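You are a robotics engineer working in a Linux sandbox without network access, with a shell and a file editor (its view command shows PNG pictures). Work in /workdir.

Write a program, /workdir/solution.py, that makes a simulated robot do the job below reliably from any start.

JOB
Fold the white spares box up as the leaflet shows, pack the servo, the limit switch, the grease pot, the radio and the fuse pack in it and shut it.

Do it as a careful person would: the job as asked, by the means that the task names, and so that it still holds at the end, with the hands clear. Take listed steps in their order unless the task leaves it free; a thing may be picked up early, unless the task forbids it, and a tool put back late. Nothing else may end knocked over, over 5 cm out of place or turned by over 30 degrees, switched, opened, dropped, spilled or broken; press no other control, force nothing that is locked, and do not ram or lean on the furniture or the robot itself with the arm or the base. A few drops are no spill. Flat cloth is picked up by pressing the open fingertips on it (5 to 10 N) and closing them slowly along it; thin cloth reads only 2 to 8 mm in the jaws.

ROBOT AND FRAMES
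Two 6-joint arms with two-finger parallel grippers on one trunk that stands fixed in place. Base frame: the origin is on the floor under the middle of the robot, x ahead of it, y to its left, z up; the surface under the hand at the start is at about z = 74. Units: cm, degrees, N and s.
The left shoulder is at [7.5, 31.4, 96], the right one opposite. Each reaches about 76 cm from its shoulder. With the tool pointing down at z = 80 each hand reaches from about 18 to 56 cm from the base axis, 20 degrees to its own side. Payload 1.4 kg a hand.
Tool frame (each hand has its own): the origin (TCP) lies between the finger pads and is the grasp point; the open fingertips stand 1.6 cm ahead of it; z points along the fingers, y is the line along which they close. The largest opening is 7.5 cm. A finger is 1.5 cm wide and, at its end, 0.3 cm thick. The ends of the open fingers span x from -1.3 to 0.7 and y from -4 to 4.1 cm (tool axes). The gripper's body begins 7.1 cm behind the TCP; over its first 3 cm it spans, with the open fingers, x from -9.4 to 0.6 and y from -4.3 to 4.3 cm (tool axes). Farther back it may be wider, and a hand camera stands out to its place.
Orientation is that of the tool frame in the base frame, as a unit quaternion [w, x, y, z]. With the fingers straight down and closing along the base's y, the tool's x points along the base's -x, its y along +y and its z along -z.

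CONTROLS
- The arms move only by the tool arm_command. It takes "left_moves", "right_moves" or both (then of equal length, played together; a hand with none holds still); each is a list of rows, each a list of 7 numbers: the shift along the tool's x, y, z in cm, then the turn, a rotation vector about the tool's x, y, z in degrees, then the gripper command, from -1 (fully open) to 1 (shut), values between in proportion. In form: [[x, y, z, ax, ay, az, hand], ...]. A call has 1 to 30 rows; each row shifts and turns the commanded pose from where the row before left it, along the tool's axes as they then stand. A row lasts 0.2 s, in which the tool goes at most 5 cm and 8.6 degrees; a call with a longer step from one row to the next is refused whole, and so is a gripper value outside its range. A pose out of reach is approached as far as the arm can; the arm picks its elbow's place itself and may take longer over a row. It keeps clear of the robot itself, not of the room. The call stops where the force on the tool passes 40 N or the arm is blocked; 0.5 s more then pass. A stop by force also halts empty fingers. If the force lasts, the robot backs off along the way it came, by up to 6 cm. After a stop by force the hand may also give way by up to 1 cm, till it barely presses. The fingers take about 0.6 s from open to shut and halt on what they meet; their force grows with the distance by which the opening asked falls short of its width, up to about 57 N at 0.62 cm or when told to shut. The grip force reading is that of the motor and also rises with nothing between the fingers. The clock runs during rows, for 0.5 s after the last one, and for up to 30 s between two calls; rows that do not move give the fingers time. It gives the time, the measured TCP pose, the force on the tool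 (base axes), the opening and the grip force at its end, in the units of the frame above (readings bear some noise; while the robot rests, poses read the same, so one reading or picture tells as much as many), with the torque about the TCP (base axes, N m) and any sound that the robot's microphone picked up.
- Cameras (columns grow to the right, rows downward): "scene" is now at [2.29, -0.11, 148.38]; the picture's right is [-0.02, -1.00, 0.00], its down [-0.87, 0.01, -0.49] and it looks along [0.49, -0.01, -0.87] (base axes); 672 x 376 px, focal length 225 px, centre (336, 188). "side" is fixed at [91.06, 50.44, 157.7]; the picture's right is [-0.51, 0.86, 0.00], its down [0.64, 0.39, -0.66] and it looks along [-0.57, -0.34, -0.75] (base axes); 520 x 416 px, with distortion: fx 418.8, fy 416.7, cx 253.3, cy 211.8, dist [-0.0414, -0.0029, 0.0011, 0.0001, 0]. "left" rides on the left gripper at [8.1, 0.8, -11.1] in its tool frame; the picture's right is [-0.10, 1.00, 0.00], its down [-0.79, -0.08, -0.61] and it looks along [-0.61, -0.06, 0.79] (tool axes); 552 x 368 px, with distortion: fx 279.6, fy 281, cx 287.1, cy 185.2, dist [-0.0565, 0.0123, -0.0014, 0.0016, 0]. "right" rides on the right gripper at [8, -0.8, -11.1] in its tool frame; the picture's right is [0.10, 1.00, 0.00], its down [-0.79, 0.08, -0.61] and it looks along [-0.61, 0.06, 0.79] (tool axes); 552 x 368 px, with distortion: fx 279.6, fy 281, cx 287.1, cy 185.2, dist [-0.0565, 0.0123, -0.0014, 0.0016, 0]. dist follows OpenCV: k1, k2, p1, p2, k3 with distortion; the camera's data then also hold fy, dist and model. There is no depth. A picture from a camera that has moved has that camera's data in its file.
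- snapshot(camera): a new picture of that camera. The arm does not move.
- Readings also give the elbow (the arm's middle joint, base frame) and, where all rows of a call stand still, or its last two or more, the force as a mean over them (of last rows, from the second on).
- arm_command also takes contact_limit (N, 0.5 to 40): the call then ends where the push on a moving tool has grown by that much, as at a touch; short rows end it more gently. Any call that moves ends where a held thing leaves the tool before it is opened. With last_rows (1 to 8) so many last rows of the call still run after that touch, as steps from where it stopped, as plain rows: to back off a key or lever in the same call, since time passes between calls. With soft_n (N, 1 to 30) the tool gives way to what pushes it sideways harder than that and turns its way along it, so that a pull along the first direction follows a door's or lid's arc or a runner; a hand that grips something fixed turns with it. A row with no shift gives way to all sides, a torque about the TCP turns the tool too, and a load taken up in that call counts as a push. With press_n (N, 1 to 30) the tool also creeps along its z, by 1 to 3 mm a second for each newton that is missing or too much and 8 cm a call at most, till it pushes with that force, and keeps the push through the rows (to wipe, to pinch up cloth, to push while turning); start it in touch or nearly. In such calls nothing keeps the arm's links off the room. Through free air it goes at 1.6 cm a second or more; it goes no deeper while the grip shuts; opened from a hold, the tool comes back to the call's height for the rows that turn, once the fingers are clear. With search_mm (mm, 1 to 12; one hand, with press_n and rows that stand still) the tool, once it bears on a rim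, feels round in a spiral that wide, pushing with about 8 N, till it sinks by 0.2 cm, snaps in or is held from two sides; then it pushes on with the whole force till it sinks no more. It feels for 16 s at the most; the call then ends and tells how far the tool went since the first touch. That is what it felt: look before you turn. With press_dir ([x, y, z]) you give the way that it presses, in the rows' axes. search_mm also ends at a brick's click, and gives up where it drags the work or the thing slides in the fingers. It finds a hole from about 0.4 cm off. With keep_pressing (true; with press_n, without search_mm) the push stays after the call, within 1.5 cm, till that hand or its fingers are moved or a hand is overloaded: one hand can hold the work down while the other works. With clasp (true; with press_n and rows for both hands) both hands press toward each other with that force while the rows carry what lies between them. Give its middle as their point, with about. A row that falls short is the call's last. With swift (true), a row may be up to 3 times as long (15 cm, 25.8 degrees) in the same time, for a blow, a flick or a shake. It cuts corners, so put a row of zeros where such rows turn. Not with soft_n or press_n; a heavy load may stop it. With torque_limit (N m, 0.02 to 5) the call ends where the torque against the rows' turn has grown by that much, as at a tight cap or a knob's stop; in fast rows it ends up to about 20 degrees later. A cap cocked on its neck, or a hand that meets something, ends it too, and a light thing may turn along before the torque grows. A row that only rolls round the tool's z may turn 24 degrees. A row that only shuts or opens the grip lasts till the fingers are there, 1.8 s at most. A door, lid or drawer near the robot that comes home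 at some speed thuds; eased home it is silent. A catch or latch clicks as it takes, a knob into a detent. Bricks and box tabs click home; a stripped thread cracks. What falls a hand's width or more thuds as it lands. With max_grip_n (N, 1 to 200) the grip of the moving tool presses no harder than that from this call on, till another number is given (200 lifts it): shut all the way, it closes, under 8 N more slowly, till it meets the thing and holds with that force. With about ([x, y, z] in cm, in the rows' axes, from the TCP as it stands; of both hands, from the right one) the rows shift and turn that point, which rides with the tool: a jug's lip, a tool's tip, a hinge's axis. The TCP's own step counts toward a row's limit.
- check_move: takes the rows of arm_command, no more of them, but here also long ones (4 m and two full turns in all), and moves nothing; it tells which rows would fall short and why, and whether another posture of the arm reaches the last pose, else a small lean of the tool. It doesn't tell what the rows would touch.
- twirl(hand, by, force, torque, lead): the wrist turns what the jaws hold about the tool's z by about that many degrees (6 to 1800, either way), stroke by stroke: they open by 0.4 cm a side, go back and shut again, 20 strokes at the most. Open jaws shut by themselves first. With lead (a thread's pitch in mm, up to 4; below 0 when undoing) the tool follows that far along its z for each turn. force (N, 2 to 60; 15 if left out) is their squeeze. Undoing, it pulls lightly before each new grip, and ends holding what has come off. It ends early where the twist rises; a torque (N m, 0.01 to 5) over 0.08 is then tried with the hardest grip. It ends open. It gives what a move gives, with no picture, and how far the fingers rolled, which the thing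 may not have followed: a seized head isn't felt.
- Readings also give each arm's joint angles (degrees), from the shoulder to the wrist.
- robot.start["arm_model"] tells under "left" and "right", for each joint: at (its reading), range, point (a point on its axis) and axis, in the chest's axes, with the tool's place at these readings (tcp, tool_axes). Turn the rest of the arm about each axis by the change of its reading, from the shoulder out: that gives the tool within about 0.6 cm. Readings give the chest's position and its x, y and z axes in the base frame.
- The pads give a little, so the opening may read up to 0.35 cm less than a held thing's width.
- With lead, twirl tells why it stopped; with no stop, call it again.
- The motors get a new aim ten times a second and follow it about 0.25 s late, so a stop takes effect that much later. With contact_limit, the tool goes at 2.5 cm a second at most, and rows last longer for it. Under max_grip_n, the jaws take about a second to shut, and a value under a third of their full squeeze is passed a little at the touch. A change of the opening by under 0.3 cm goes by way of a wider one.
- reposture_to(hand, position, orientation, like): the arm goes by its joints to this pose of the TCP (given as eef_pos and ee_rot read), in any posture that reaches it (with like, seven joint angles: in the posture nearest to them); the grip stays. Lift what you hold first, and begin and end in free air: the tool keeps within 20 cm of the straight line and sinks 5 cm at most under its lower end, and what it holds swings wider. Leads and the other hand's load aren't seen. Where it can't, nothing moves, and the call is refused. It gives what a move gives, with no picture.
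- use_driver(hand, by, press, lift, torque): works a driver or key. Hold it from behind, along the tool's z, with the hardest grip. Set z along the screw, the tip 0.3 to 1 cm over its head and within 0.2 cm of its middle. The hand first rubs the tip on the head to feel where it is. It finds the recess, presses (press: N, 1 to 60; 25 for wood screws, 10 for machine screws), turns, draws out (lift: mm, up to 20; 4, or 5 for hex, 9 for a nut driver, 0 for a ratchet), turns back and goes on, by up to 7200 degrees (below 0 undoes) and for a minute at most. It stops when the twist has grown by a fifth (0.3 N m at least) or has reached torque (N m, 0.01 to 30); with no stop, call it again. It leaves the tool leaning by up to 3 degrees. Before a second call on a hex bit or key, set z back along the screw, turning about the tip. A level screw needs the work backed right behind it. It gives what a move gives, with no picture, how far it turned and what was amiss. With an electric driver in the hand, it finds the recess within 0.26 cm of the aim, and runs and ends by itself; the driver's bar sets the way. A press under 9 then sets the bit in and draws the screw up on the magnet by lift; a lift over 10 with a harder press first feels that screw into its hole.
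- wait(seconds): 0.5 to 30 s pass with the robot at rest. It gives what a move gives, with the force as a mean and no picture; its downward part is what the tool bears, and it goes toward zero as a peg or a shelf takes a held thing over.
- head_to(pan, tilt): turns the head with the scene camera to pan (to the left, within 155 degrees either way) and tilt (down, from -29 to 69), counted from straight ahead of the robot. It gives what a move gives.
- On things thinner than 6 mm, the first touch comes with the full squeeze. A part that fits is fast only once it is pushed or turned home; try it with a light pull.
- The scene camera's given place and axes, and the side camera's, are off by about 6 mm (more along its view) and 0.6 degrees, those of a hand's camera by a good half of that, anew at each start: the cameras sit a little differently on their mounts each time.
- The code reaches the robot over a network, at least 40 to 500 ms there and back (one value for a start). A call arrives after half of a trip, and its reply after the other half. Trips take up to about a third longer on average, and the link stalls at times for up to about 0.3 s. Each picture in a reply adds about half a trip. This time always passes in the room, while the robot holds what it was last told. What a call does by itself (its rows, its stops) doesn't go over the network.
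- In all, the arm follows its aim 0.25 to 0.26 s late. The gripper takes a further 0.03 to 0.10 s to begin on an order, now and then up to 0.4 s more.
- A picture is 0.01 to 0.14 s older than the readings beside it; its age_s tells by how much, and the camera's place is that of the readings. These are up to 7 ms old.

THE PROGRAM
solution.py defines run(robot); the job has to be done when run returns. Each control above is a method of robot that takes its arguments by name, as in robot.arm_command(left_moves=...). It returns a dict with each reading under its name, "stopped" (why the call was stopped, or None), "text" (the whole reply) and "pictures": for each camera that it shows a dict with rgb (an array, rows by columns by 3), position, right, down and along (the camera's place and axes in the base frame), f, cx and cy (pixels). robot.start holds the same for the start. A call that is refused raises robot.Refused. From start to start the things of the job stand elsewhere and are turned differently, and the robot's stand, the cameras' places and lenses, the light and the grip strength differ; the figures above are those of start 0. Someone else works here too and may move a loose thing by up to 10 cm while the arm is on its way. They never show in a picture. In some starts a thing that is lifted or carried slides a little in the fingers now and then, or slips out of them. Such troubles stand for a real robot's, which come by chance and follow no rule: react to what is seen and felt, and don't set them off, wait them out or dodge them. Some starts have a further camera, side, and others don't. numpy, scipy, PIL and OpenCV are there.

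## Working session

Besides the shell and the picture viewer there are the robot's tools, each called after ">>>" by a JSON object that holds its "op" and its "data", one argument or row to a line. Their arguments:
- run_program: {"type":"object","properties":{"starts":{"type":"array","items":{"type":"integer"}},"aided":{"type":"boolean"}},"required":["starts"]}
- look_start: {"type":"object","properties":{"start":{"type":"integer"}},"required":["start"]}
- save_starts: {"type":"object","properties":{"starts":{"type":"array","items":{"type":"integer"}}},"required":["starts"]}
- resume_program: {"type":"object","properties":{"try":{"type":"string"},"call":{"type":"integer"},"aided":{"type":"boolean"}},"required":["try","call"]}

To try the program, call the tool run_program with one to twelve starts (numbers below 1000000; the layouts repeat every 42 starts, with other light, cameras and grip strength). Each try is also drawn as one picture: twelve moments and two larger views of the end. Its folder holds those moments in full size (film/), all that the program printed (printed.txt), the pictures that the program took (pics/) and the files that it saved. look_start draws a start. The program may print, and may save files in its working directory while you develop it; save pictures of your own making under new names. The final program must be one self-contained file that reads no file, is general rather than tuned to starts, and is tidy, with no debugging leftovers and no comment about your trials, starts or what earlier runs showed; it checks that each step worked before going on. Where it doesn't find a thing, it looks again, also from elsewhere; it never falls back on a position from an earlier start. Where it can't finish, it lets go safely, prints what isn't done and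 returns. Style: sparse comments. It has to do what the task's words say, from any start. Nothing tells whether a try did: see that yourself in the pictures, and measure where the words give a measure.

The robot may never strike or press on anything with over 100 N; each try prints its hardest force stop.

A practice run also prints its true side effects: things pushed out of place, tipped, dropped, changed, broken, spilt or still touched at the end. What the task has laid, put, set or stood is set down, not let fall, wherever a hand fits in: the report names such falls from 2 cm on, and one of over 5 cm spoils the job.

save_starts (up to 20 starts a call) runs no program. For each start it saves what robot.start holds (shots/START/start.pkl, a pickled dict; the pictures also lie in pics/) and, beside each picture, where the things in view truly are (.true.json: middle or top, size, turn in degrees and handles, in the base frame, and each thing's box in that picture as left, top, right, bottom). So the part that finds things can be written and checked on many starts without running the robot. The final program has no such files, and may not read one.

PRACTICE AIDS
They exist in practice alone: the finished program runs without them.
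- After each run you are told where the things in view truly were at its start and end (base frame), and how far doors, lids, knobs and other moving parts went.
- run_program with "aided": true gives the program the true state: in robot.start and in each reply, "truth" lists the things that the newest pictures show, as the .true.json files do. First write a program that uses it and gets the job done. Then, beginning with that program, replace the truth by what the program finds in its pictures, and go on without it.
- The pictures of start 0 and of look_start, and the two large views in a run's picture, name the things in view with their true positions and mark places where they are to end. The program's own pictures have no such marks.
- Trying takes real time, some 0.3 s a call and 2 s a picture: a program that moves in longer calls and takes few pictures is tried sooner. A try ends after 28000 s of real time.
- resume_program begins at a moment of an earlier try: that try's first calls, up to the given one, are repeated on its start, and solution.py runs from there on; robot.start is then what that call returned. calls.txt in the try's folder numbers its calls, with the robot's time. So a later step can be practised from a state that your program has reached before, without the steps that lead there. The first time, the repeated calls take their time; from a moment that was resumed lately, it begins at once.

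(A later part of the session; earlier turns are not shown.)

```bash
cd /workdir && awk '$1>=399 && $1<=468' runs/072_start8/trace.txt | cut -c1-150 | awk 'NR<=45 || NR%2==0'; grep -A1 'lift front' runs/072_start8/log.txt | cut -c1-400
```

```text
399 press<hold_down         |l p0.2,6.2,0.23 e0.2,-0.1,-0.1 w0.02 g42 F0,1,12 
400 travel<hover           0,1,26,80,81 |l p-15.4,0.2,0.24 e0.1,0.2,-0.1 w0.02 g41 F-2,-1,11 |r p7.6,-2.3,3.40 e0.0,-0.3,0.3 w5.68 g0 F1,0,3 
401 approach<stand_up      0,1,26,80,81 |l p-15.4,0.2,0.24 e0.1,0.2,-0.1 w0.02 g41 F-2,-0,12 |r p7.6,-2.2,0.61 e0.0,-0.2,0.2 w5.68 g0 F1,-1,2 
402 settle<approach        -0,1,26,80,81 |l p-15.4,0.2,0.24 e0.1,0.2,-0.1 w0.02 g41 F-1,-0,10 |r p7.7,-2.1,0.40 e0.1,-0.1,0.0 w5.68 g0 F4,-4,2 
403 settle<approach        -0,2,26,80,81 |l p-15.4,0.2,0.24 e0.1,0.2,-0.1 w0.02 g41 F-0,0,12 |r p7.6,-2.0,0.34 e0.0,0.0,-0.1 w5.68 g0 F3,-6,2 
404 stand_up<lift_front    -0,1,32,80,81 |l p-15.4,0.2,0.24 e0.1,0.2,-0.1 w0.02 g41 F-1,-1,11 |r p8.3,-2.1,0.50 e0.7,-0.1,0.1 w3.49 g10 F1,3,8 
405 stand_up<lift_front    8,14,69,80,81 |l p-15.4,0.2,0.24 e0.1,0.2,-0.1 w0.02 g41 F-1,-2,12 |r p5.9,-2.0,3.75 e0.6,0.0,-0.0 w0.24 g21 F7,-4,2 
406 stand_up<lift_front    7,14,70,80,81 |l p-15.4,0.2,0.24 e0.1,0.2,-0.1 w0.02 g42 F-1,-1,12 |r p5.9,-1.9,3.73 e0.6,0.1,-0.1 w0.25 g54 F-1,4,0 
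407 lift_front<h           46,7,38,80,81 |l p-15.4,0.2,0.26 e0.1,0.2,-0.0 w0.02 g42 F-3,-2,13 |r p4.0,-1.9,7.26 e0.7,0.1,-0.5 w0.25 g54 F2,1,-5 
408 lift_front<h           88,-0,5,89,89 |l p-15.4,0.2,0.27 e0.1,0.2,-0.0 w0.02 g42 F-1,-3,12 |r p0.2,-1.9,8.72 e1.3,0.1,-0.1 w0.25 g54 F10,-4,-1 
409 lift_front<h           88,-0,5,89,89 |l p-15.4,0.2,0.27 e0.1,0.2,-0.0 w0.02 g42 F-2,-1,14 |r p0.2,-1.9,8.72 e1.2,0.1,-0.1 w0.25 g54 F8,-3,-0 
410 let_go<lift_front      72,4,26,84,82 |l p-15.4,0.2,0.24 e0.1,0.2,-0.1 w0.02 g42 F-1,-2,12 |r p-0.6,-1.8,8.69 e0.5,0.2,-0.1 w4.03 g0 F3,-1,0 
411 let_go<lift_front      48,4,25,84?,81 |l p-15.4,0.2,0.24 e0.1,0.2,-0.1 w0.02 g41 F-2,-1,12 |r p-1.2,-1.4,12.27 e-0.2,0.6,-0.6 w4.01 g0 F-0,2,-3 
414 travel<hover           48,4,25,84?,81 |l p-15.9,-0.0,0.24 e0.1,0.2,-0.1 w0.02 g42 F-1,-1,12 |r p8.7,-4.6,9.11 e0.2,-0.1,0.2 w0.98 g0 F1,-0,2 
415 approach<tuck_roll     48,4,25,84?,81 |l p-15.9,-0.0,0.24 e0.1,0.2,-0.1 w0.02 g41 F-1,-1,12 |r p8.6,-4.6,7.14 e0.1,-0.1,0.2 w0.98 g0 F-1,-0,3 
416 settle<approach        48,4,25,84?,81 |l p-15.9,-0.0,0.24 e0.1,0.2,-0.1 w0.02 g42 F-1,-1,12 |r p8.6,-4.5,6.77 e0.1,0.0,-0.1 w0.98 g0 F2,-5,2 
417 settle<approach        48,4,25,84?,81 |l p-15.9,-0.0,0.24 e0.1,0.2,-0.1 w0.02 g42 F-1,-1,12 |r p8.5,-4.5,6.77 e0.0,-0.0,-0.1 w0.98 g0 F2,-4,-0 
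418 settle<approach        48,4,25,84?,81 |l p-15.9,0.0,0.24 e0.1,0.2,-0.1 w0.02 g41 F-1,-2,12 |r p8.4,-4.4,6.90 e-0.1,0.1,0.0 w0.98 g0 F0,-1,-1 
419 tuck_roll<h            102,12,42,84?,135 |l p-15.9,0.0,0.22 e0.0,0.2,-0.1 w0.02 g41 F-1,-1,12 |r p-0.7,-4.8,4.82 e0.4,-0.3,-0.1 w5.18 g0 F4,-0,6 
420 settle<tuck_roll       102,12,46,137,132 |l p-15.9,0.0,0.23 e0.0,0.2,-0.1 w0.02 g41 F-2,-2,12 |r p-1.3,-4.5,4.92 e-0.2,-0.0,0.0 w5.19 g0 F5,-5,5 
421 settle<tuck_roll       101,12,46,134,130 |l p-15.9,0.0,0.23 e0.0,0.2,-0.1 w0.02 g42 F-1,-1,12 |r p-1.3,-4.4,4.98 e-0.2,0.1,0.1 w5.19 g0 F1,0,4 
422 settle<tuck_roll       101,12,46,132,129 |l p-15.9,0.0,0.23 e0.0,0.2,-0.1 w0.02 g42 F-0,-1,12 |r p-1.3,-4.4,4.96 e-0.1,0.1,0.1 w5.19 g0 F0,1,3 
423 tuck_roll<h            101,13,50,128,124 |l p-15.9,0.0,0.23 e0.0,0.2,-0.1 w0.02 g41 F-1,-1,12 |r p-1.8,-4.3,4.98 e-0.3,0.2,0.4 w4.93 g0 F5,-3,3 
424 tuck_roll<h            101,13,51,130,126 |l p-15.9,0.0,0.23 e0.0,0.2,-0.1 w0.02 g42 F-1,-2,12 |r p-2.0,-4.3,5.00 e-0.6,0.2,0.6 w4.81 g0 F5,-4,5 
425 tuck_roll<h            102,14,53,132,130 |l p-16.0,0.0,0.22 e0.0,0.2,-0.1 w0.02 g41 F-2,-2,12 |r p-2.3,-4.3,4.96 e-0.8,0.2,0.7 w4.61 g0 F8,-2,8 
426 tuck_roll<h            102,14,53,132,131 |l p-16.0,0.0,0.22 e0.0,0.2,-0.1 w0.02 g42 F-1,-1,12 |r p-2.5,-4.3,5.02 e-1.0,0.2,1.0 w4.34 g1 F8,-1,13 
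427 tuck_roll<h            103,16,53,135,134 |l p-16.0,0.0,0.22 e0.0,0.2,-0.1 w0.02 g42 F-0,-2,12 |r p-2.6,-4.4,5.00 e-1.2,0.1,1.2 w4.17 g0 F8,0,18 
428 tuck_roll<h            102,18,53,137,135 |l p-16.0,0.1,0.22 e0.0,0.2,-0.1 w0.02 g42 F-0,-1,12 |r p-2.7,-4.4,5.03 e-1.4,0.1,1.4 w3.87 g1 F10,1,23 
429 tuck_roll<h            103,18,56,142,143 |l p-16.0,0.0,0.22 e0.0,0.2,-0.1 w0.02 g42 F-2,-1,11 |r p-2.7,-4.4,4.86 e-1.4,0.1,1.2 w3.93 g3 F4,0,17 
430 tuck_roll<h            104,16,58,143,144 |l p-16.0,0.1,0.22 e0.0,0.3,-0.1 w0.02 g42 F-1,-0,13 |r p-2.7,-4.4,4.92 e-1.4,0.1,1.5 w3.61 g9 F7,1,24 
431 tuck_roll<h            104,16,60,143?,146 |l p-16.0,0.1,0.22 e0.0,0.3,-0.1 w0.02 g41 F-1,-2,12 |r p-2.7,-4.4,4.85 e-1.4,0.1,1.4 w3.62 g9 F6,2,23 
432 tuck_roll<h            103,16,61,143?,147 |l p-16.0,0.1,0.22 e0.0,0.3,-0.1 w0.02 g41 F-2,-2,12 |r p-2.7,-4.4,4.82 e-1.4,0.1,1.4 w3.62 g10 F5,2,23 
433 tuck_roll<h            103,16,62,143?,148 |l p-16.0,0.1,0.22 e0.0,0.3,-0.1 w0.02 g42 F-2,-2,11 |r p-2.7,-4.4,4.78 e-1.3,0.1,1.3 w3.62 g9 F5,2,22 
434 tuck_roll<h            103,15,63,143?,149 |l p-16.0,0.1,0.22 e0.0,0.3,-0.1 w0.02 g42 F-1,-2,12 |r p-2.7,-4.4,4.76 e-1.3,0.1,1.3 w3.62 g10 F5,2,21 
435 tuck_roll<h            104,14,64,143?,149 |l p-16.0,0.1,0.22 e0.0,0.3,-0.1 w0.02 g42 F-2,-1,12 |r p-2.5,-4.6,4.61 e-1.3,-0.1,1.5 w3.50 g15 F3,2,27
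436 tuck_roll<h            104,14,65,143?,150 |l p-16.0,0.1,0.22 e0.0,0.3,-0.1 w0.02 g42 F-2,-1,12 |r p-2.5,-4.5,4.61 e-1.3,-0.0,1.5 w3.50 g14 F3,2,25
437 tuck_roll<h            105,15,69,143?,156 |l p-16.0,0.1,0.21 e0.0,0.3,-0.1 w0.02 g42 F-2,-3,12 |r p-2.6,-4.4,4.45 e-1.4,0.1,1.3 w3.38 g8 F3,0,21 
438 tuck_roll<h            105,15,69,143?,157 |l p-16.0,0.1,0.20 e0.0,0.3,-0.1 w0.02 g41 F-2,-3,14 |r p-2.6,-4.4,4.43 e-1.4,0.1,1.3 w3.37 g8 F2,2,20 
439 tuck_roll<h            106,15,69,143?,157 |l p-16.0,0.1,0.20 e0.0,0.3,-0.1 w0.02 g41 F-2,-3,13 |r p-2.7,-4.4,4.41 e-1.4,0.1,1.3 w3.37 g8 F2,2,20 
440 tuck_roll<h            106,13,70,143?,157 |l p-16.0,0.1,0.20 e0.0,0.3,-0.1 w0.02 g42 F-2,-3,12 |r p-2.4,-4.5,4.29 e-1.4,-0.0,1.5 w3.18 g12 F3,2,26
441 tuck_roll<h            108,13,70,143?,159 |l p-16.0,0.1,0.20 e0.0,0.3,-0.1 w0.02 g42 F-2,-2,13 |r p-2.6,-4.4,4.27 e-1.6,0.1,1.5 w3.12 g10 F3,2,24 
442 tuck_roll<h            108,15,87,143?,164 |l p-16.0,0.1,0.20 e0.0,0.3,-0.1 w0.02 g42 F-3,-4,13 |r p-2.1,-4.4,3.44 e-1.0,0.1,0.6 w4.43 g2 F1,0,6 
443 tuck_roll<h            108,16,109,143?,167 |l p-16.0,0.1,0.21 e0.0,0.3,-0.1 w0.02 g42 F-1,-3,13 |r p-1.9,-4.2,3.14 e-1.0,0.3,0.6 w2.66 g2 F-4,2,7 
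444 tuck_roll<h            105,12,116,143?,165 |l p-15.8,0.1,0.41 e0.2,0.3,0.1 w0.02 g42 F-2,-2,5 |r p-1.9,-4.3,3.16 e-1.2,0.2,0.8 w2.62 g1 F-1,1,2 ST
445 tuck_roll<h            106,14,127,143?,166 |l p-15.8,0.1,0.43 e0.0,0.0,0.0 w0.02 g42 F-1,-1,4 |r p-1.6,-4.4,2.74 e-0.9,0.1,0.4 w2.34 g3 F-2,3,5 
446 tuck_roll<h            96,12,134,143?,159 |l p-15.8,0.1,0.46 e0.0,0.0,0.0 w0.02 g41 F-1,0,2 |r p-1.2,-4.4,2.62 e-0.6,0.1,0.3 w2.29 g2 F-3,3,1 STOP
448 tuck_roll<h            84,13,150,143?,143 |l p-15.8,0.2,0.50 e0.0,0.1,0.0 w0.02 g42 F-1,-2,1 |r p-0.4,-4.5,2.37 e-0.0,-0.0,0.1 w1.50 g2 F-3,4,-0 S
450 tuck_roll<h            89,16,155,136,136 |r p-0.4,-4.5,2.39 e-0.1,-0.0,0.2 w1.10 g4 F4,-3,1 
452 tuck_roll<h            87,15,154,136,136 |l p-15.7,0.3,0.56 e0.0,0.1,0.1 w0.02 g42 F-1,0,0 |r p-0.9,-3.8,2.89 e-0.6,0.7,-0.4 w1.14 g3 F3,-5,1 
454 settle<tuck_roll       85,16,154,132,132 |r p-0.3,-4.7,3.40 e0.1,-0.2,0.1 w1.13 g2 F1,-3,-1 
456 tuck_roll<h            88,19,155,127,127 |r p-0.2,-4.6,3.65 e0.1,-0.1,0.3 w0.79 g7 F5,-6,2 
458 tuck_roll<h            88,26,154,127,105 |r p0.0,-5.0,2.48 e-0.0,-0.0,-0.0 w0.59 g13 F2,-3,32 
460 let_go<tuck_roll       110,24,145,127?,153 |r p-0.8,-5.0,2.32 e-0.8,-0.0,-0.2 w3.00 g1 F-0,-2,28 
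462 lift_off<release       60,12,90,104,104 |l p-15.6,0.6,8.03 e0.1,0.4,0.0 w0.02 g42 F0,-0,-4 |r p-0.1,-5.1,7.20 e-0.1,-0.1,-2.3 w2.98 g0 F-1,1,-2 
466 pin_aim<travel         60,12,90,104,104 |l p-15.7,0.4,7.94 e-0.1,-0.2,-0.1 w0.02 g42 F1,1,1 |r p-0.1,-5.0,7.21 e0.0,-0.0,-0.0 w2.98 g0 F-0,-0,-0 
[399] lift front
[413 1085r] look right front,roll B=(37.0,0.8,-9.2) true(37.9,1.1,-9) front=46/48 roll=33/29 side+=75/74 front ear+=80/84? back ear+=85/86 side-=69/70 front ear-=82/81 back ear-=90/91 share 0.82
```

```bash
cd /workdir && grep -l -i 'click' runs/0[3-6]*/log.txt | tr '\n' ' '; f=$(grep -l -i '♪.*click' runs/0[3-6]*/log.txt | tail -1); echo; echo $f; cut -c1-200 $f | head -12; d=$(dirname $f); [ -f $d/trace.txt ] && cut -c1-30,31-60 $d/trace.txt | head -0; awk '{print}' $d/trace.txt | sed -E 's/\|l [^|]*//' | cut -c1-120 | head -42
```

```text
runs/050_start13/log.txt runs/053_start13/log.txt runs/069_start13/log.txt 
runs/069_start13/log.txt
   ♪ 1064 ['heard: click, click']
[1074 281r] look right  B=(34.6,1.4,-10.4) true(35.4,1.3,-11) front=89/89 roll=178/179 back=42/40 lid=0/3? flap=104/103? side+=91/89 front ear+=90/90? back ear+=82/87 wing+=101/99? side-=87/89 front e
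110 89,87,92,40?,17,103
130 89,87,92,40?,34,103
145 89,87,92,40?,52,103
160 89,87,92,40?,64,103
170 89,87,92,40?,75,103
180 89,87,92,40?,84,103
checkpoint pressed call 1120
89,87,92,40?,67,103
1057 travel<hover           90,71,107,40,3?,103 |r p-0.3,-8.9,7.72 e-0.3,-0.2,0.3 w7.46 g0 F-0,0,2 
1058 approach<<module>      90,71,107,40,3?,103 |r p-0.3,-8.9,5.62 e-0.3,-0.1,0.2 w7.46 g0 F-1,-1,2 
1059 settle<approach        90,71,107,40,3,103? |r p-0.1,-8.7,5.41 e-0.1,0.0,0.0 w7.46 g0 F-4,-5,1 
1060 press<<module>         90,71,107,40,3,103? |r p0.0,-8.8,5.18 e0.0,-0.0,0.1 w7.45 g0 F-5,-5,6 
1061 press<<module>         90,77,102,40,3,103? |r p-0.1,-8.8,4.99 e-0.1,-0.0,0.0 w7.45 g0 F-2,-0,15 
1062 press<<module>         90,78,101,40,3,103? |r p-0.1,-8.7,5.03 e-0.1,0.0,-0.1 w7.45 g0 F-3,-1,12 
1063 <module><_run_code     90,78,101,40,3,103? |r p-0.1,-8.7,5.03 e-0.1,0.0,-0.1 w7.45 g0 F-2,-1,11 
1064 press<<module>         90,81,98,40,3,103? |r p-0.2,-8.8,4.86 e-0.2,-0.0,-0.1 w7.45 g0 F1,2,22 click, click
1065 <module><_run_code     90,81,98,40,3,103? |r p-0.2,-8.8,4.87 e-0.2,-0.0,-0.1 w7.45 g0 F-1,-1,24 
1066 press<<module>         90,86,94,40,3,103? |r p-0.4,-9.0,4.57 e-0.4,-0.2,-0.3 w7.45 g0 F-1,2,28 
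1067 <module><_run_code     90,88,92,40,3,103? |r p-0.3,-9.0,4.56 e-0.3,-0.2,-0.3 w7.45 g0 F-1,2,28 
1068 press<<module>         90,88,92,40,3,103? |r p-0.4,-9.0,4.45 e-0.4,-0.3,-0.4 w7.45 g0 F-1,1,28 
1069 press<<module>         90,88,92,40,3,103? |r p-0.4,-9.1,4.29 e-0.4,-0.3,-0.4 w7.45 g0 F2,5,29 
1070 <module><_run_code     90,89,92,40,3,103? |r p-0.4,-9.1,4.28 e-0.4,-0.3,-0.4 w7.45 g0 F2,4,30 
1071 <module><_run_code     90,89,92,40,3,103? |r p-0.5,-9.1,4.27 e-0.5,-0.3,-0.4 w7.45 g0 F-0,3,30 
1072 lift_off<<module>      89,88,92,40,3?,103? |r p0.3,-8.4,10.73 e0.3,0.4,-0.4 w7.46 g0 F0,0,-3 
1075 travel<hover           89,88,92,40,3?,103 |r p-0.3,-12.0,16.24 e-0.3,-0.5,-0.0 w0.03 g41 F-0,1,3 
1076 travel<hover           89,88,92,40,3?,103? |r p-0.1,-11.8,7.73 e-0.1,-0.2,-0.1 w0.03 g41 F-0,1,3 
1077 <module><_run_code     89,88,92,40,3?,103? |r p-0.2,-11.8,3.82 e-0.2,-0.2,0.0 w0.03 g41 F-0,1,4 
1078 settle<<module>        89,88,92,40,3?,103? |r p0.0,-11.6,3.78 e0.0,-0.0,-0.0 w0.03 g41 F-3,-3,3 
1079 <module><_run_code     89,88,92,40,3?,103? |r p-0.2,-9.4,3.91 e-0.2,0.1,0.1 w0.03 g40 F-4,-2,3 
1080 settle<<module>        89,88,92,40,3?,103? |r p0.0,-9.5,3.76 e0.0,0.1,-0.0 w0.03 g41 F-5,-2,2 
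1081 travel<push            89,88,92,40?,3,103 |r p0.1,-9.5,3.76 e0.1,0.1,-0.0 w0.03 g40 F-4,-1,3 
1082 push<<module>          89,88,92,40?,3,103 
1083 settle<push            89,88,92,40?,3,103 
1084 push<<module>          89,88,92,40?,3,103 
1085 push<<module>          89,88,92,40?,3,103 
1086 push<<module>          89,88,92,40?,4,103 |r p0.1,-9.5,3.78 e0.1,0.1,-0.0 w0.03 g41 F-2,-2,2 
1087 push<<module>          89,88,92,40?,4,103 
1088 push<<module>          89,88,92,40?,6,103 
1089 push<<module>          89,88,92,40?,11,103 |r p0.1,-9.5,3.77 e0.1,0.0,-0.0 w0.03 g41 F-2,-1,1 
1090 push<<module>          89,88,92,40?,9,103 |r p0.1,-9.5,3.75 e0.1,0.0,-0.0 w0.03 g40 F-2,-0,1 
1091 push<<module>          89,88,92,40?,8,103 
1092 push<<module>          89,88,92,40?,9,103 
1093 push<<module>          89,88,92,40?,9,103 
1094 push<<module>          89,88,92,40?,9,103 
1095 push<<module>          89,88,92,40?,12,103 
1096 push<<module>          89,87,92,40?,17,103 
1098 push<<module>          89,87,92,40?,23,103 
1099 push<<module>          89,87,92,40?,28,103 |r p0.2,-9.5,3.75 e0.2,0.1,-0.1 w0.03 g41 F-1,-1,1 
1100 push<<module>          89,87,92,40?,34,103 
1102 push<<module>          89,87,92,40?,40,103 
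```

```bash
cd /workdir && echo 13 ear; awk '$1>=222 && $1<=236' runs/072_start13/trace.txt | sed -E 's/\|l [^|]*//' | cut -c1-120; echo 39 ear;  awk '$1>=255 && $1<=268' runs/072_start39/trace.txt | sed -E 's/\|r [^|]*//' | cut -c1-120; grep '^\[2[14][69] .*look' runs/072_start13/log.txt runs/072_start39/log.txt | cut -c1-260
```

```text
13 ear
222 travel<hover           -0,74 |r p5.0,-22.6,11.95 e-0.2,0.1,0.2 w3.48 g0 F-1,1,2 
223 travel<hover           -0,74 |r p8.3,-11.9,6.27 e-0.3,0.1,0.2 w3.48 g0 F-1,1,2 
224 approach<fold_ear      -6,60 |r p9.3,-11.9,3.51 e0.7,0.1,0.4 w3.52 g1 F-0,-0,4 
225 settle<approach        -1,61 |r p7.7,-12.2,2.28 e-0.8,-0.2,-0.8 w3.50 g0 F12,2,-2 
226 settle<approach        -1,62 |r p8.5,-12.0,3.08 e-0.1,-0.0,-0.0 w3.50 g0 F-12,-2,1 
227 fold_ear<h             -1,62 |r p8.3,-12.0,3.07 e-0.2,-0.0,-0.0 w0.00 g42 F-12,-1,0 
228 fold_ear<h             -1,62 |r p6.7,-5.9,3.17 e-0.1,0.4,0.0 w0.00 g41 F-11,-4,1 
229 fold_ear<h             -1,62 |r p6.5,-5.9,3.15 e-0.3,0.3,-0.0 w0.00 g41 F-7,-3,1 
230 fold_ear<h             -1,62 |r p4.9,-9.2,2.67 e-0.7,0.0,-0.5 w0.00 g41 F5,1,-2 
231 let_go<fold_ear        -1,62 |r p4.9,-9.2,2.73 e-0.6,0.0,-0.5 w2.49 g0 F11,2,-2 
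232 let_go<fold_ear        -1,62 |r p5.4,-9.2,7.01 e-0.2,-0.0,-0.7 w2.49 g0 F1,1,-3 
233 lift_off<release       -1,62 |r p5.3,-9.2,7.42 e-0.3,0.0,-0.3 w2.49 g0 F-7,-1,-1 
236 travel<park            -1?,62? |r p-31.2,-41.2,22.85 e-0.1,0.1,-0.2 w7.49 g0 F3,-5,2 
39 ear
255 press<hold_down        0?,76 
256 press<hold_down        0?,76 
257 travel<hover           0,76? |l p7.4,15.5,9.34 e0.1,0.1,0.1 w3.51 g0 F0,-0,1 
258 travel<hover           0,76 |l p8.3,12.1,6.21 e-0.3,0.1,0.1 w3.51 g0 F3,-1,2 
259 approach<fold_ear      -4,62 |l p9.4,12.2,3.78 e0.8,0.2,0.7 w3.52 g0 F-1,-1,4 
260 settle<approach        -5,52 |l p9.9,12.1,3.15 e1.4,0.1,0.1 w3.57 g2 F10,-0,3 
261 settle<approach        -3,52 |l p9.8,12.0,3.17 e1.3,0.0,0.1 w3.57 g2 F10,-2,4 
262 settle<approach        -3,52 |l p9.9,12.2,3.15 e1.3,0.2,0.1 w3.57 g2 F11,-1,4 
263 fold_ear<h             -1,61 |l p7.3,12.4,2.69 e-1.2,0.4,-0.4 w0.01 g35 F-5,1,2 
264 fold_ear<h             -1,61 |l p6.4,5.9,2.58 e-1.2,0.1,-0.5 w0.01 g35 F-9,3,1 
265 fold_ear<h             -1,61 |l p6.2,5.9,2.56 e-1.3,0.1,-0.6 w0.01 g35 F-4,1,2 
266 fold_ear<h             -1,61 |l p4.0,9.0,2.09 e-1.6,0.2,-1.1 w0.01 g35 F1,-0,-3 
267 let_go<fold_ear        -1,61 |l p4.0,9.0,2.12 e-1.6,0.3,-1.1 w2.46 g0 F4,-1,-3 
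268 let_go<fold_ear        -1,61 |l p4.5,9.0,6.59 e-1.1,0.2,-1.1 w2.46 g0 F-0,0,-3 
runs/072_start13/log.txt:[216 547r] look right front ear- B=(40.1,1.4,20.0) true(41.2,1.3,20) side+=73/74? back ear+=82/84? side-=74/74? front ear-=82/81? back ear-=90/91? share 0.90
runs/072_start39/log.txt:[216 532r] look left back ear- B=(44.1,6.3,-19.6) true(45.5,5.2,-21) side+=75/76 side-=76/76 back ear-=91/92 share 0.80
runs/072_start39/log.txt:[249 635r] look left  B=(42.6,6.2,-14.3) true(43.9,5.0,-16) side+=76/76 front ear+=83/82? side-=72/73 back ear-=91/92 share 0.77
```

```bash
cd /workdir && tr(){ echo "--- $1"; awk -v a=$2 -v b=$3 '$1>=a && $1<=b' runs/072_start$1/trace.txt | sed -E 's/<[a-z_]* +/ /' | cut -c1-110; }; tr 7 46 62; tr 10 46 62; tr 8 46 62; tr 4 177 190
```

```text
--- 7
46 travel 0 |l p1.5,0.1,1.98 e-0.1,0.1,0.2 w7.52 g0 F0,0,3 |r p-48.0,-45.6,22.75 e-0.0,-0.1,0.0 w7.52 g0 F1,-2
47 approach 0 |l p1.6,0.1,0.77 e-0.0,0.1,0.2 w7.52 g0 F-2,1,4 
48 settle 0 |l p1.6,0.0,0.54 e-0.0,0.0,-0.0 w7.52 g0 F-9,8,2 
49 press 0 |l p1.5,0.0,0.10 e-0.1,0.0,0.1 w7.51 g0 F1,-2,5 
50 press 0 |l p1.6,0.2,-0.10 e-0.0,0.2,0.0 w7.48 g0 F4,-3,14 
51 press 0 |l p1.6,0.2,-0.06 e-0.0,0.2,-0.2 w7.48 g0 F3,-3,11 
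52 set_down 2 |l p1.6,-0.0,0.02 e0.5,-0.0,-0.1 w6.26 g4 F-4,5,11 
53 press 2 |l p1.3,0.2,-0.52 e0.2,0.2,-0.3 w6.23 g3 F4,-1,27 
54 roll_to 0 |l p1.5,0.3,-0.54 e-0.2,0.3,-0.4 w6.23 g14 F-2,2,28 
55 roll_to 7 |l p1.4,0.3,-0.24 e-0.3,0.3,-0.5 w6.19 g12 F3,0,27 
56 roll_to 16 |l p1.2,0.2,0.09 e-0.4,0.2,-0.6 w6.17 g10 F2,-0,29 
57 roll_to 24 |l p1.1,0.2,0.42 e-0.4,0.2,-0.6 w6.04 g12 F1,0,27 
58 roll_to 32 |l p0.9,0.3,0.62 e-0.4,0.3,-0.8 w5.95 g7 F-0,1,28 
59 roll_to 39 |l p0.9,0.2,0.99 e-0.2,0.2,-0.7 w5.46 g7 F-3,3,25 
60 sweep 38 |l p1.2,0.1,1.03 e0.1,0.1,-0.7 w5.16 g6 F-0,1,23 
61 sweep 17 |l p2.7,0.0,0.38 e0.8,0.0,-0.1 w6.57 g0 F-1,3,13 
62 lift_off 17 |l p2.3,-0.2,6.39 e0.4,-0.2,-0.5 w6.60 g0 F1,-0,-3 
--- 10
46 travel 0 |l p1.4,0.2,2.00 e-0.2,0.2,0.2 w7.51 g0 F-8,8,2 |r p-38.9,-53.0,22.86 e-0.1,-0.5,0.1 w7.50 g0 F0,-
47 approach 0 |l p1.4,0.3,0.91 e-0.2,0.3,0.3 w7.51 g0 F-0,-1,2 
48 settle 0 |l p2.0,-0.2,0.50 e0.4,-0.2,-0.1 w7.51 g0 F-10,8,0 
49 settle 0 |l p1.9,-0.2,0.45 e0.3,-0.2,-0.1 w7.51 g0 F-3,2,2 
50 settle 0 |l p1.4,0.2,0.11 e-0.2,0.2,-0.5 w7.51 g0 F11,-9,-4 
51 press 0 |l p1.5,0.1,-0.15 e-0.1,0.1,-0.1 w7.51 g0 F8,-7,1 
52 press 0 |l p1.5,0.2,-0.35 e-0.1,0.2,-0.2 w7.50 g0 F5,-6,11 
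53 set_down 2 |l p1.5,-0.1,-0.29 e0.4,-0.1,-0.1 w6.35 g4 F1,2,8 
54 press 2 |l p1.2,0.1,-0.76 e0.2,0.1,-0.3 w6.35 g5 F6,-3,27 
55 roll_to 1 |l p1.4,0.2,-0.82 e-0.3,0.2,-0.4 w6.31 g16 F-1,-0,27 
56 roll_to 8 |l p1.2,0.1,-0.49 e-0.4,0.1,-0.4 w6.26 g14 F4,-1,25 
57 roll_to 16 |l p1.1,0.2,-0.17 e-0.5,0.2,-0.4 w6.24 g11 F2,-1,28 
58 roll_to 2 |l p0.6,0.3,0.06 e-0.8,0.3,-0.6 w5.12 g0 F-3,2,29 
59 sweep 2 |l p0.7,0.3,0.09 e-0.8,0.3,-0.5 w5.12 g0 F-2,1,28 
60 sweep 2 |l p1.8,0.2,-0.03 e-0.0,0.2,-0.2 w6.72 g0 F-4,3,12 
61 lift_off 2 |l p1.9,-0.0,6.21 e-0.0,-0.1,-0.4 w6.73 g0 F8,-8,-1 
--- 8
46 travel 0 |r p1.3,-0.0,2.00 e-0.3,-0.0,0.2 w7.53 g0 F-10,-5,1 
47 approach 0 |r p1.4,0.0,0.85 e-0.2,0.0,0.3 w7.53 g0 F-1,-0,3 
48 settle 0 |r p1.6,0.1,0.48 e0.0,0.1,-0.1 w7.53 g0 F-11,-5,2 
49 press 0 |r p1.6,0.1,0.02 e0.0,0.1,0.0 w7.53 g0 F-2,-1,3 
50 press 0 |r p1.6,0.1,-0.27 e-0.0,0.1,-0.1 w7.52 g0 F5,4,12 
51 set_down 1 |r p1.5,0.2,-0.24 e0.4,0.2,-0.1 w6.30 g3 F-2,-1,13 
52 press 1 |r p1.3,0.1,-0.69 e0.2,0.1,-0.3 w6.30 g3 F2,0,28 
53 roll_to 0 |r p1.4,0.0,-0.73 e-0.3,0.0,-0.4 w6.25 g15 F-1,1,26 
54 roll_to 7 |r p1.1,0.2,-0.42 e-0.5,0.2,-0.5 w6.27 g14 F3,0,28 
55 roll_to 15 |r p1.0,0.2,-0.08 e-0.6,0.2,-0.5 w6.22 g11 F3,0,30 
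56 roll_to 5 |r p0.8,0.0,0.25 e-0.7,0.0,-0.6 w5.83 g0 F-0,1,29 
57 sweep 5 |r p0.6,-0.1,0.18 e-0.9,-0.1,-0.7 w5.13 g0 F-3,0,28 
58 sweep 5 |r p1.8,0.0,0.07 e-0.1,0.0,-0.2 w6.59 g0 F-3,-1,14 
59 lift_off 5 |r p2.2,0.1,6.07 e0.3,0.0,-0.6 w6.60 g0 F1,1,-3 
62 travel 5 |r p1.5,-0.1,2.32 e-0.2,-0.1,0.1 w7.40 g0 F2,0,1 
--- 4
177 approach 0 |r p1.7,-0.3,0.83 e0.0,-0.3,0.3 w7.45 g0 F-3,-3,2 
178 settle 0 |r p1.7,0.1,0.55 e0.1,0.1,-0.0 w7.45 g0 F-9,-11,0 
179 press 0 |r p1.7,0.0,0.05 e0.0,0.0,0.1 w7.45 g0 F-3,-5,4 
180 press 0 |r p1.5,0.0,-0.25 e-0.1,0.0,-0.1 w7.44 g0 F5,3,14 
181 press 0 |r p1.5,0.0,-0.20 e-0.1,0.0,-0.3 w7.44 g0 F-5,-7,10 
182 set_down 1 |r p1.4,0.1,-0.14 e0.3,0.1,-0.3 w6.22 g1 F5,1,10 
183 press 1 |r p1.3,-0.3,-0.81 e0.2,-0.3,-0.6 w6.22 g1 F3,-1,28 
184 roll_to 0 |r p1.4,-0.3,-0.80 e-0.3,-0.3,-0.7 w6.17 g13 F3,0,28 
185 roll_to 7 |r p1.2,-0.3,-0.48 e-0.4,-0.3,-0.8 w6.16 g12 F3,-3,27 
186 roll_to 0 |r p0.8,-0.4,-0.27 e-0.7,-0.4,-0.9 w5.21 g0 F-1,-1,28 
187 sweep 0 |r p0.9,-0.4,-0.29 e-0.7,-0.4,-1.0 w5.03 g0 F-3,-5,29 
188 sweep 0 |r p2.0,-0.1,0.12 e0.1,-0.1,-0.4 w6.63 g0 F-4,-6,14 
189 lift_off 0 |r p2.1,0.3,6.31 e0.1,0.3,-0.6 w6.61 g0 F4,6,-3 
```

```bash
cd /workdir && tr(){ echo "--- $1"; awk -v a=$2 -v b=$3 '$1>=a && $1<=b' runs/072_start$1/trace.txt | grep -v 'travel\|approach\|settle\|lift_off' | sed -E 's/<[a-z_]* +/ /' | cut -c1-90; }; tr 2 252 298; tr 1 82 115;  tr 0 84 95; tr 33 215 223
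```

```text
--- 2
254 press 12 |r p1.7,-0.1,-0.03 e0.0,-0.1,0.0 w7.21 g0 F-13,-2,2 
255 press 12 |r p1.3,-0.3,-0.96 e-0.4,-0.3,-0.5 w7.23 g0 F1,-1,26 
256 roll_to 12 |r p1.1,-0.3,-0.96 e0.0,-0.3,-0.5 w6.27 g13 F-1,-2,26 
257 roll_to 28 |r p0.9,-0.2,-0.37 e-0.2,-0.2,-0.5 w6.18 g6 F1,-4,28 
258 roll_to 34 |r p0.8,-0.3,0.19 e0.1,-0.3,-0.6 w5.48 g7 F-1,-3,26 
259 roll_to 45 |r p0.6,-0.2,0.81 e0.2,-0.2,-0.5 w5.38 g1 F-4,-4,24 
260 roll_to 18 |r p0.1,-0.4,1.04 e0.3,-0.4,-0.6 w4.65 g0 F1,-0,15 
261 sweep 18 |r p0.2,-0.4,1.11 e0.4,-0.4,-0.5 w4.61 g0 F1,-0,16 
262 sweep 18 |r p3.8,-0.0,0.18 e2.2,-0.0,-0.0 w7.22 g0 F1,0,13 
269 press 18 |r p1.7,-0.1,-0.04 e0.1,-0.1,-0.0 w7.25 g0 F-13,-2,3 
270 press 18 |r p1.5,-0.2,-0.97 e-0.1,-0.2,-0.5 w7.25 g0 F-1,-1,26 
271 roll_to 18 |r p1.0,-0.2,-0.93 e0.0,-0.2,-0.4 w6.30 g12 F-1,-3,26 
272 roll_to 34 |r p0.9,-0.2,-0.31 e0.0,-0.2,-0.5 w5.95 g10 F-2,-2,27 
273 roll_to 48 |r p0.8,-0.2,0.20 e0.2,-0.2,-0.6 w5.22 g6 F-2,-3,26 
274 roll_to 59 |r p0.7,-0.2,0.73 e0.5,-0.2,-0.5 w4.75 g0 F-0,-1,18 
275 roll_to 29 |l p-24.2,59.1,23.07 e0.1,0.2,0.1 w7.49 g0 F1,-0,0 |r p1.1,-0.2,1.74 e1.4,-
276 roll_to 29 |r p0.2,-0.5,1.24 e0.5,-0.5,-0.1 w4.26 g0 F6,1,5 
277 sweep 29 |r p0.1,-0.5,1.22 e0.4,-0.5,-0.1 w4.26 g0 F4,0,7 
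278 sweep 19 |r p3.1,0.3,0.04 e1.5,0.3,-0.2 w7.25 g0 F2,2,15 
288 press 21 |r p1.5,-0.1,-0.00 e-0.0,-0.1,0.0 w7.30 g0 F1,-1,2 
289 press 21 |r p1.2,-0.2,-0.91 e-0.3,-0.2,-0.4 w7.29 g0 F-5,-1,28 
290 roll_to 22 |r p0.9,-0.2,-0.87 e-0.0,-0.2,-0.4 w6.36 g12 F4,-1,26 
291 roll_to 37 |r p0.8,-0.2,-0.27 e0.1,-0.2,-0.4 w5.82 g9 F-2,-3,26 
292 roll_to 52 |r p0.6,-0.2,0.23 e0.2,-0.2,-0.5 w5.11 g6 F-1,-3,23 
293 roll_to 60 |r p0.6,-0.3,0.67 e0.7,-0.3,-0.4 w4.47 g4 F2,-0,15 
294 roll_to 70 |r p-0.1,-0.5,0.94 e0.5,-0.5,-0.2 w4.23 g8 F4,1,14 
295 sweep 70 |r p-0.1,-0.5,0.97 e0.5,-0.5,-0.1 w4.23 g8 F4,0,14 
296 sweep 29 |r p3.5,0.0,0.27 e2.0,0.0,0.1 w7.42 g0 F-1,0,12 
--- 1
89 press 19 |r p1.7,0.1,0.52 e0.1,0.1,0.6 w7.32 g0 F-1,-0,2 
90 press 19 |r p1.4,-0.4,-0.70 e-0.1,-0.4,-0.2 w7.32 g0 F2,2,24 
91 roll_to 21 |r p1.1,-0.2,-0.66 e0.2,-0.2,-0.1 w5.90 g14 F-0,-2,25 
92 roll_to 35 |r p0.9,-0.1,-0.07 e0.2,-0.1,-0.1 w5.50 g3 F2,-1,24 
93 roll_to 36 |r p1.0,0.0,0.53 e0.6,0.0,-0.0 w5.20 g8 F1,-2,24 
94 roll_to 26 |r p0.5,0.1,0.88 e0.5,0.1,-0.0 w4.40 g0 F4,-2,20 
95 roll_to 26 |r p-0.1,0.3,1.05 e0.4,0.3,0.1 w3.93 g0 F3,-4,21 
96 sweep 26 |r p-0.1,0.3,1.05 e0.4,0.3,0.1 w3.93 g0 F3,-2,20 
97 sweep 26 |r p2.7,0.3,0.31 e1.2,0.3,0.1 w7.36 g0 F-2,-4,11 
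104 press 26 |r p1.3,-0.1,-0.12 e-0.0,-0.1,-0.1 w7.39 g0 F-0,-2,2 
105 press 26 |r p1.1,-0.5,-0.79 e-0.2,-0.5,-0.3 w7.35 g0 F1,3,29 
106 press 26 |r p1.2,-0.5,-0.79 e-0.2,-0.5,-0.4 w7.35 g0 F2,4,29 
107 roll_to 27 |r p0.8,-0.3,-0.72 e0.1,-0.3,-0.5 w6.28 g14 F3,2,28 
108 roll_to 42 |r p0.8,-0.2,-0.12 e0.2,-0.2,-0.5 w5.55 g11 F2,1,29 
109 roll_to 47 |r p0.7,-0.1,0.51 e0.5,-0.1,-0.5 w5.05 g7 F3,-0,22 
110 roll_to 54 |r p0.5,0.1,0.90 e0.8,0.1,-0.4 w4.37 g10 F6,-2,19 
111 roll_to 66 |r p-0.1,0.2,1.11 e0.8,0.2,-0.2 w4.37 g7 F7,-3,20 
112 sweep 66 |r p-0.1,0.2,1.13 e0.8,0.2,-0.1 w4.37 g8 F6,-4,20 
113 sweep 35 |r p2.7,0.5,0.32 e1.2,0.5,-0.0 w7.43 g0 F-2,-2,13 
--- 0
88 press 21 |l p1.5,0.0,-0.10 e-0.1,0.0,-0.1 w7.40 g0 F-7,7,3 
89 press 21 |l p1.3,0.3,-0.62 e-0.3,0.3,-0.1 w7.39 g0 F1,-4,27 
90 roll_to 22 |l p0.9,0.0,-0.62 e-0.1,0.0,-0.2 w6.71 g6 F4,-3,28 
91 roll_to 39 |l p0.6,0.1,-0.05 e-0.2,0.1,-0.3 w6.46 g6 F3,-2,30 
92 roll_to 56 |l p0.2,0.1,0.49 e-0.3,0.1,-0.4 w6.05 g5 F1,-0,30 
93 roll_to 73 |l p-0.4,0.2,0.88 e-0.4,0.2,-0.6 w5.49 g2 F-1,3,27 
94 roll_to 97 |l p-0.5,-0.0,1.64 e0.0,-0.0,-0.2 w3.91 g2 F0,-3,4 STOP 
95 sweep 48 |l p0.1,-0.1,2.32 e0.6,-0.1,0.7 w5.87 g0 F1,-2,6 
--- 33
220 press 33 |l p1.2,0.0,-0.14 e0.1,0.0,-0.1 w7.24 g0 F-0,0,3 
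221 press 33 |l p0.9,0.2,-0.83 e-0.3,0.2,-0.3 w7.23 g0 F2,1,28 
222 roll_to 33 |l p1.2,0.0,-0.25 e0.7,0.0,0.2 w7.00 g2 F4,-0,8 STOP 
223 sweep 33 |l p1.0,0.1,-0.20 e-0.2,0.0,0.1 w7.50 g0 F5,-1,8 
```

```bash
cd /workdir && awk '{split($2,a,"<"); c[a[1]]++} END{for(k in c) printf "%s:%d ",k,c[k]; print ""}' runs/072_start0/trace.txt; awk '{print $2}' runs/072_start0/calls.txt | sort | uniq -c | sort -rn | head -5; sed -n 100,104p runs/072_start0/calls.txt | cut -c1-150; ls runs/072_start0/pics | wc -l; ls -l --time-style=full-iso runs/072_start0/pics | grep png | awk '{print $7,$9}' | sed -n 100,112p; du -sh runs; df -h /workdir | tail -1; nproc; free -g | head -2
```

```text
lower_in:30 lift_off:28 travel:96 tuck_roll:49 press:99 slide_box:6 settle:93 let_go:16 stow:9 approach:36 lift_front:3 grasp:12 sweep:42 pin_aim:13 stand_up:3 fold_ear:16 set_down:8 find_blank:2 give_up:4 seat_top:2 roll_to:133 
      2 898.9
      2 878.3
      2 710.5
      2 69.1
      2 651.0
100 164.2 s arm_command
101 165.9 s arm_command
102 166.7 s arm_command
103 167.7 s arm_command
104 169.1 s arm_command
274
00:00:00.000000000 717_right.png
00:00:00.000000000 723_right.png
00:00:00.000000000 724_scene.png
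00:00:00.000000000 736_right.png
00:00:00.000000000 737_scene.png
00:00:00.000000000 738_right.png
00:00:00.000000000 740_scene.png
00:00:00.000000000 742_right.png
00:00:00.000000000 748_right.png
00:00:00.000000000 749_scene.png
00:00:00.000000000 754_right.png
00:00:00.000000000 755_scene.png
00:00:00.000000000 766_right.png
1.4G	runs
/dev/vda        252G  3.0G   79G   4% /
2
               total        used        free      shared  buff/cache   available
Mem:               3           0           3           0           0           3
```

```bash
cd /workdir && awk '$1>=433 && $1<=484' runs/072_start5/trace.txt | sed -E 's/\|l [^|]*//; s/<[a-z_]* +/ /' | cut -c1-100 | awk 'NR%3==1 || NR>28'; grep -n 'MOVED\|♪' runs/072_start5/log.txt | head -4
```

```text
433 settle 100,14,42,130,126 |r p-1.6,-4.2,5.04 e-0.5,0.3,0.1 w5.24 g0 F1,2,2 
436 tuck_roll 100,17,49,127,125 |r p-2.1,-4.3,4.93 e-0.7,0.2,0.5 w4.79 g0 F3,0,5 
439 tuck_roll 101,20,51,132,131 |r p-2.6,-4.3,5.03 e-1.2,0.2,1.2 w4.10 g0 F10,-0,18 
442 tuck_roll 101,25,52,132?,139 |r p-2.7,-4.4,4.83 e-1.4,0.1,1.2 w3.93 g2 F5,3,20 
445 tuck_roll 101,21,59,132?,143 |r p-2.7,-4.4,4.84 e-1.4,0.1,1.4 w3.68 g16 F5,3,24 
448 tuck_roll 101,19,62,132?,146 |r p-2.7,-4.4,4.79 e-1.4,0.1,1.3 w3.67 g15 F5,3,23 
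451 tuck_roll 101,18,65,132?,148 |r p-2.4,-4.6,4.54 e-1.2,-0.1,1.4 w3.45 g17 F4,1,27 
454 tuck_roll 101,16,66,132?,149 |r p-2.2,-4.7,4.34 e-1.1,-0.2,1.5 w3.21 g18 F4,3,28 
457 tuck_roll 101,16,66,132?,150 |r p-2.3,-4.7,4.34 e-1.2,-0.2,1.5 w3.20 g15 F4,1,28 
460 tuck_roll 102,15,67,132?,151 |r p-2.2,-4.8,4.24 e-1.2,-0.3,1.7 w3.00 g18 F6,1,34 
461 tuck_roll 102,15,67,132?,152 |r p-2.2,-4.8,4.24 e-1.2,-0.3,1.7 w2.99 g17 F6,1,32 
462 tuck_roll 102,15,68,132?,152 |r p-2.2,-4.8,4.24 e-1.3,-0.3,1.7 w2.99 g18 F6,2,33 
463 tuck_roll 102,15,68,132?,152 |r p-2.2,-4.8,4.25 e-1.3,-0.3,1.7 w2.99 g17 F5,3,32 
464 tuck_roll 102,24,58,132?,154 |r p-2.4,-4.5,4.88 e-1.7,-0.0,2.5 w2.77 g0 F7,-1,16 STOP 
465 tuck_roll 102,21,59,132?,148 |r p-2.4,-4.6,4.90 e-1.8,-0.1,2.6 w3.68 g0 F2,3,14 STOP 
466 tuck_roll 102,22,58,132?,150 |r p-2.3,-4.8,5.17 e-1.8,-0.3,2.9 w1.73 g4 F8,3,23 STOP 
467 tuck_roll 103,23,56,132?,151 |r p-2.1,-4.9,5.12 e0.1,-0.1,-0.1 w2.25 g0 F6,1,19 
468 tuck_roll 103,26,53,132?,151 |r p-2.6,-4.9,5.20 e-2.4,-0.4,3.0 w1.51 g3 F2,4,16 STOP 
469 tuck_roll 103,26,52,132?,151 |r p-2.6,-4.9,5.21 e-2.2,-0.4,2.5 w1.32 g3 F4,0,17 STOP 
470 tuck_roll 103,26,52,132?,151 |r p-1.8,-6.4,5.65 e-1.5,-1.9,2.4 w1.19 g4 F-1,2,19 
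471 settle 103,26,52,132?,151 |r p-0.5,-6.3,5.86 e-0.2,-1.8,2.6 w1.18 g4 F-8,-10,30 
472 settle 103,26,52,132?,151 |r p-0.4,-6.3,5.89 e-0.0,-1.8,2.6 w1.18 g4 F-6,-9,30 
473 settle 103,26,52,132?,151 |r p-0.3,-6.3,5.89 e0.0,-1.8,2.6 w1.16 g4 F-7,-8,30 
474 tuck_roll 103,26,52,132?,150 |r p-0.1,-5.9,5.66 e0.2,-1.4,2.4 w0.02 g44 F-8,-3,30 
475 tuck_roll 103,26,52,132?,150 |r p-0.1,-5.9,5.55 e0.3,-1.4,2.3 w0.02 g44 F-6,-5,30 
476 tuck_roll 103,26,52,132?,150 |r p-0.0,-5.9,5.54 e0.0,0.0,-0.0 w0.02 g44 F-7,-4,31 
477 tuck_roll 103,26,52,132?,150 |r p-0.0,-5.8,5.50 e0.0,0.0,-0.0 w0.02 g44 F-8,-1,31 
478 let_go 104,27,50,132?,152 |r p1.1,-5.8,5.57 e1.1,0.1,0.1 w2.99 g0 F3,-4,32 
479 let_go 75,14,42,132?,92 |r p0.4,-4.2,8.02 e0.5,1.6,-4.5 w2.99 g0 F-1,3,-3 
480 lift_off 74,14,42,91,91 |r p0.4,-4.2,8.10 e0.4,1.6,-4.4 w2.99 g0 F-0,3,-1 
483 pin_aim 74,14,42,91,91 |r p0.4,-4.3,8.16 e0.5,1.5,-4.3 w2.99 g0 F-2,4,-2 
484 pin_aim 74,14,42,91,91 
38:   MOVED 319 servo [29.0, -30.0, 75.0] [25.9, -30.4, 75.0]
56:   MOVED 479 box [38.0, -5.9, 74.1] [40.1, -3.8, 74.1]
59:   MOVED 488 box [40.1, -3.4, 74.2] [41.1, -0.4, 74.2]
60:   MOVED 506 box [41.9, 0.9, 74.2] [42.8, 1.2, 77.1]
```

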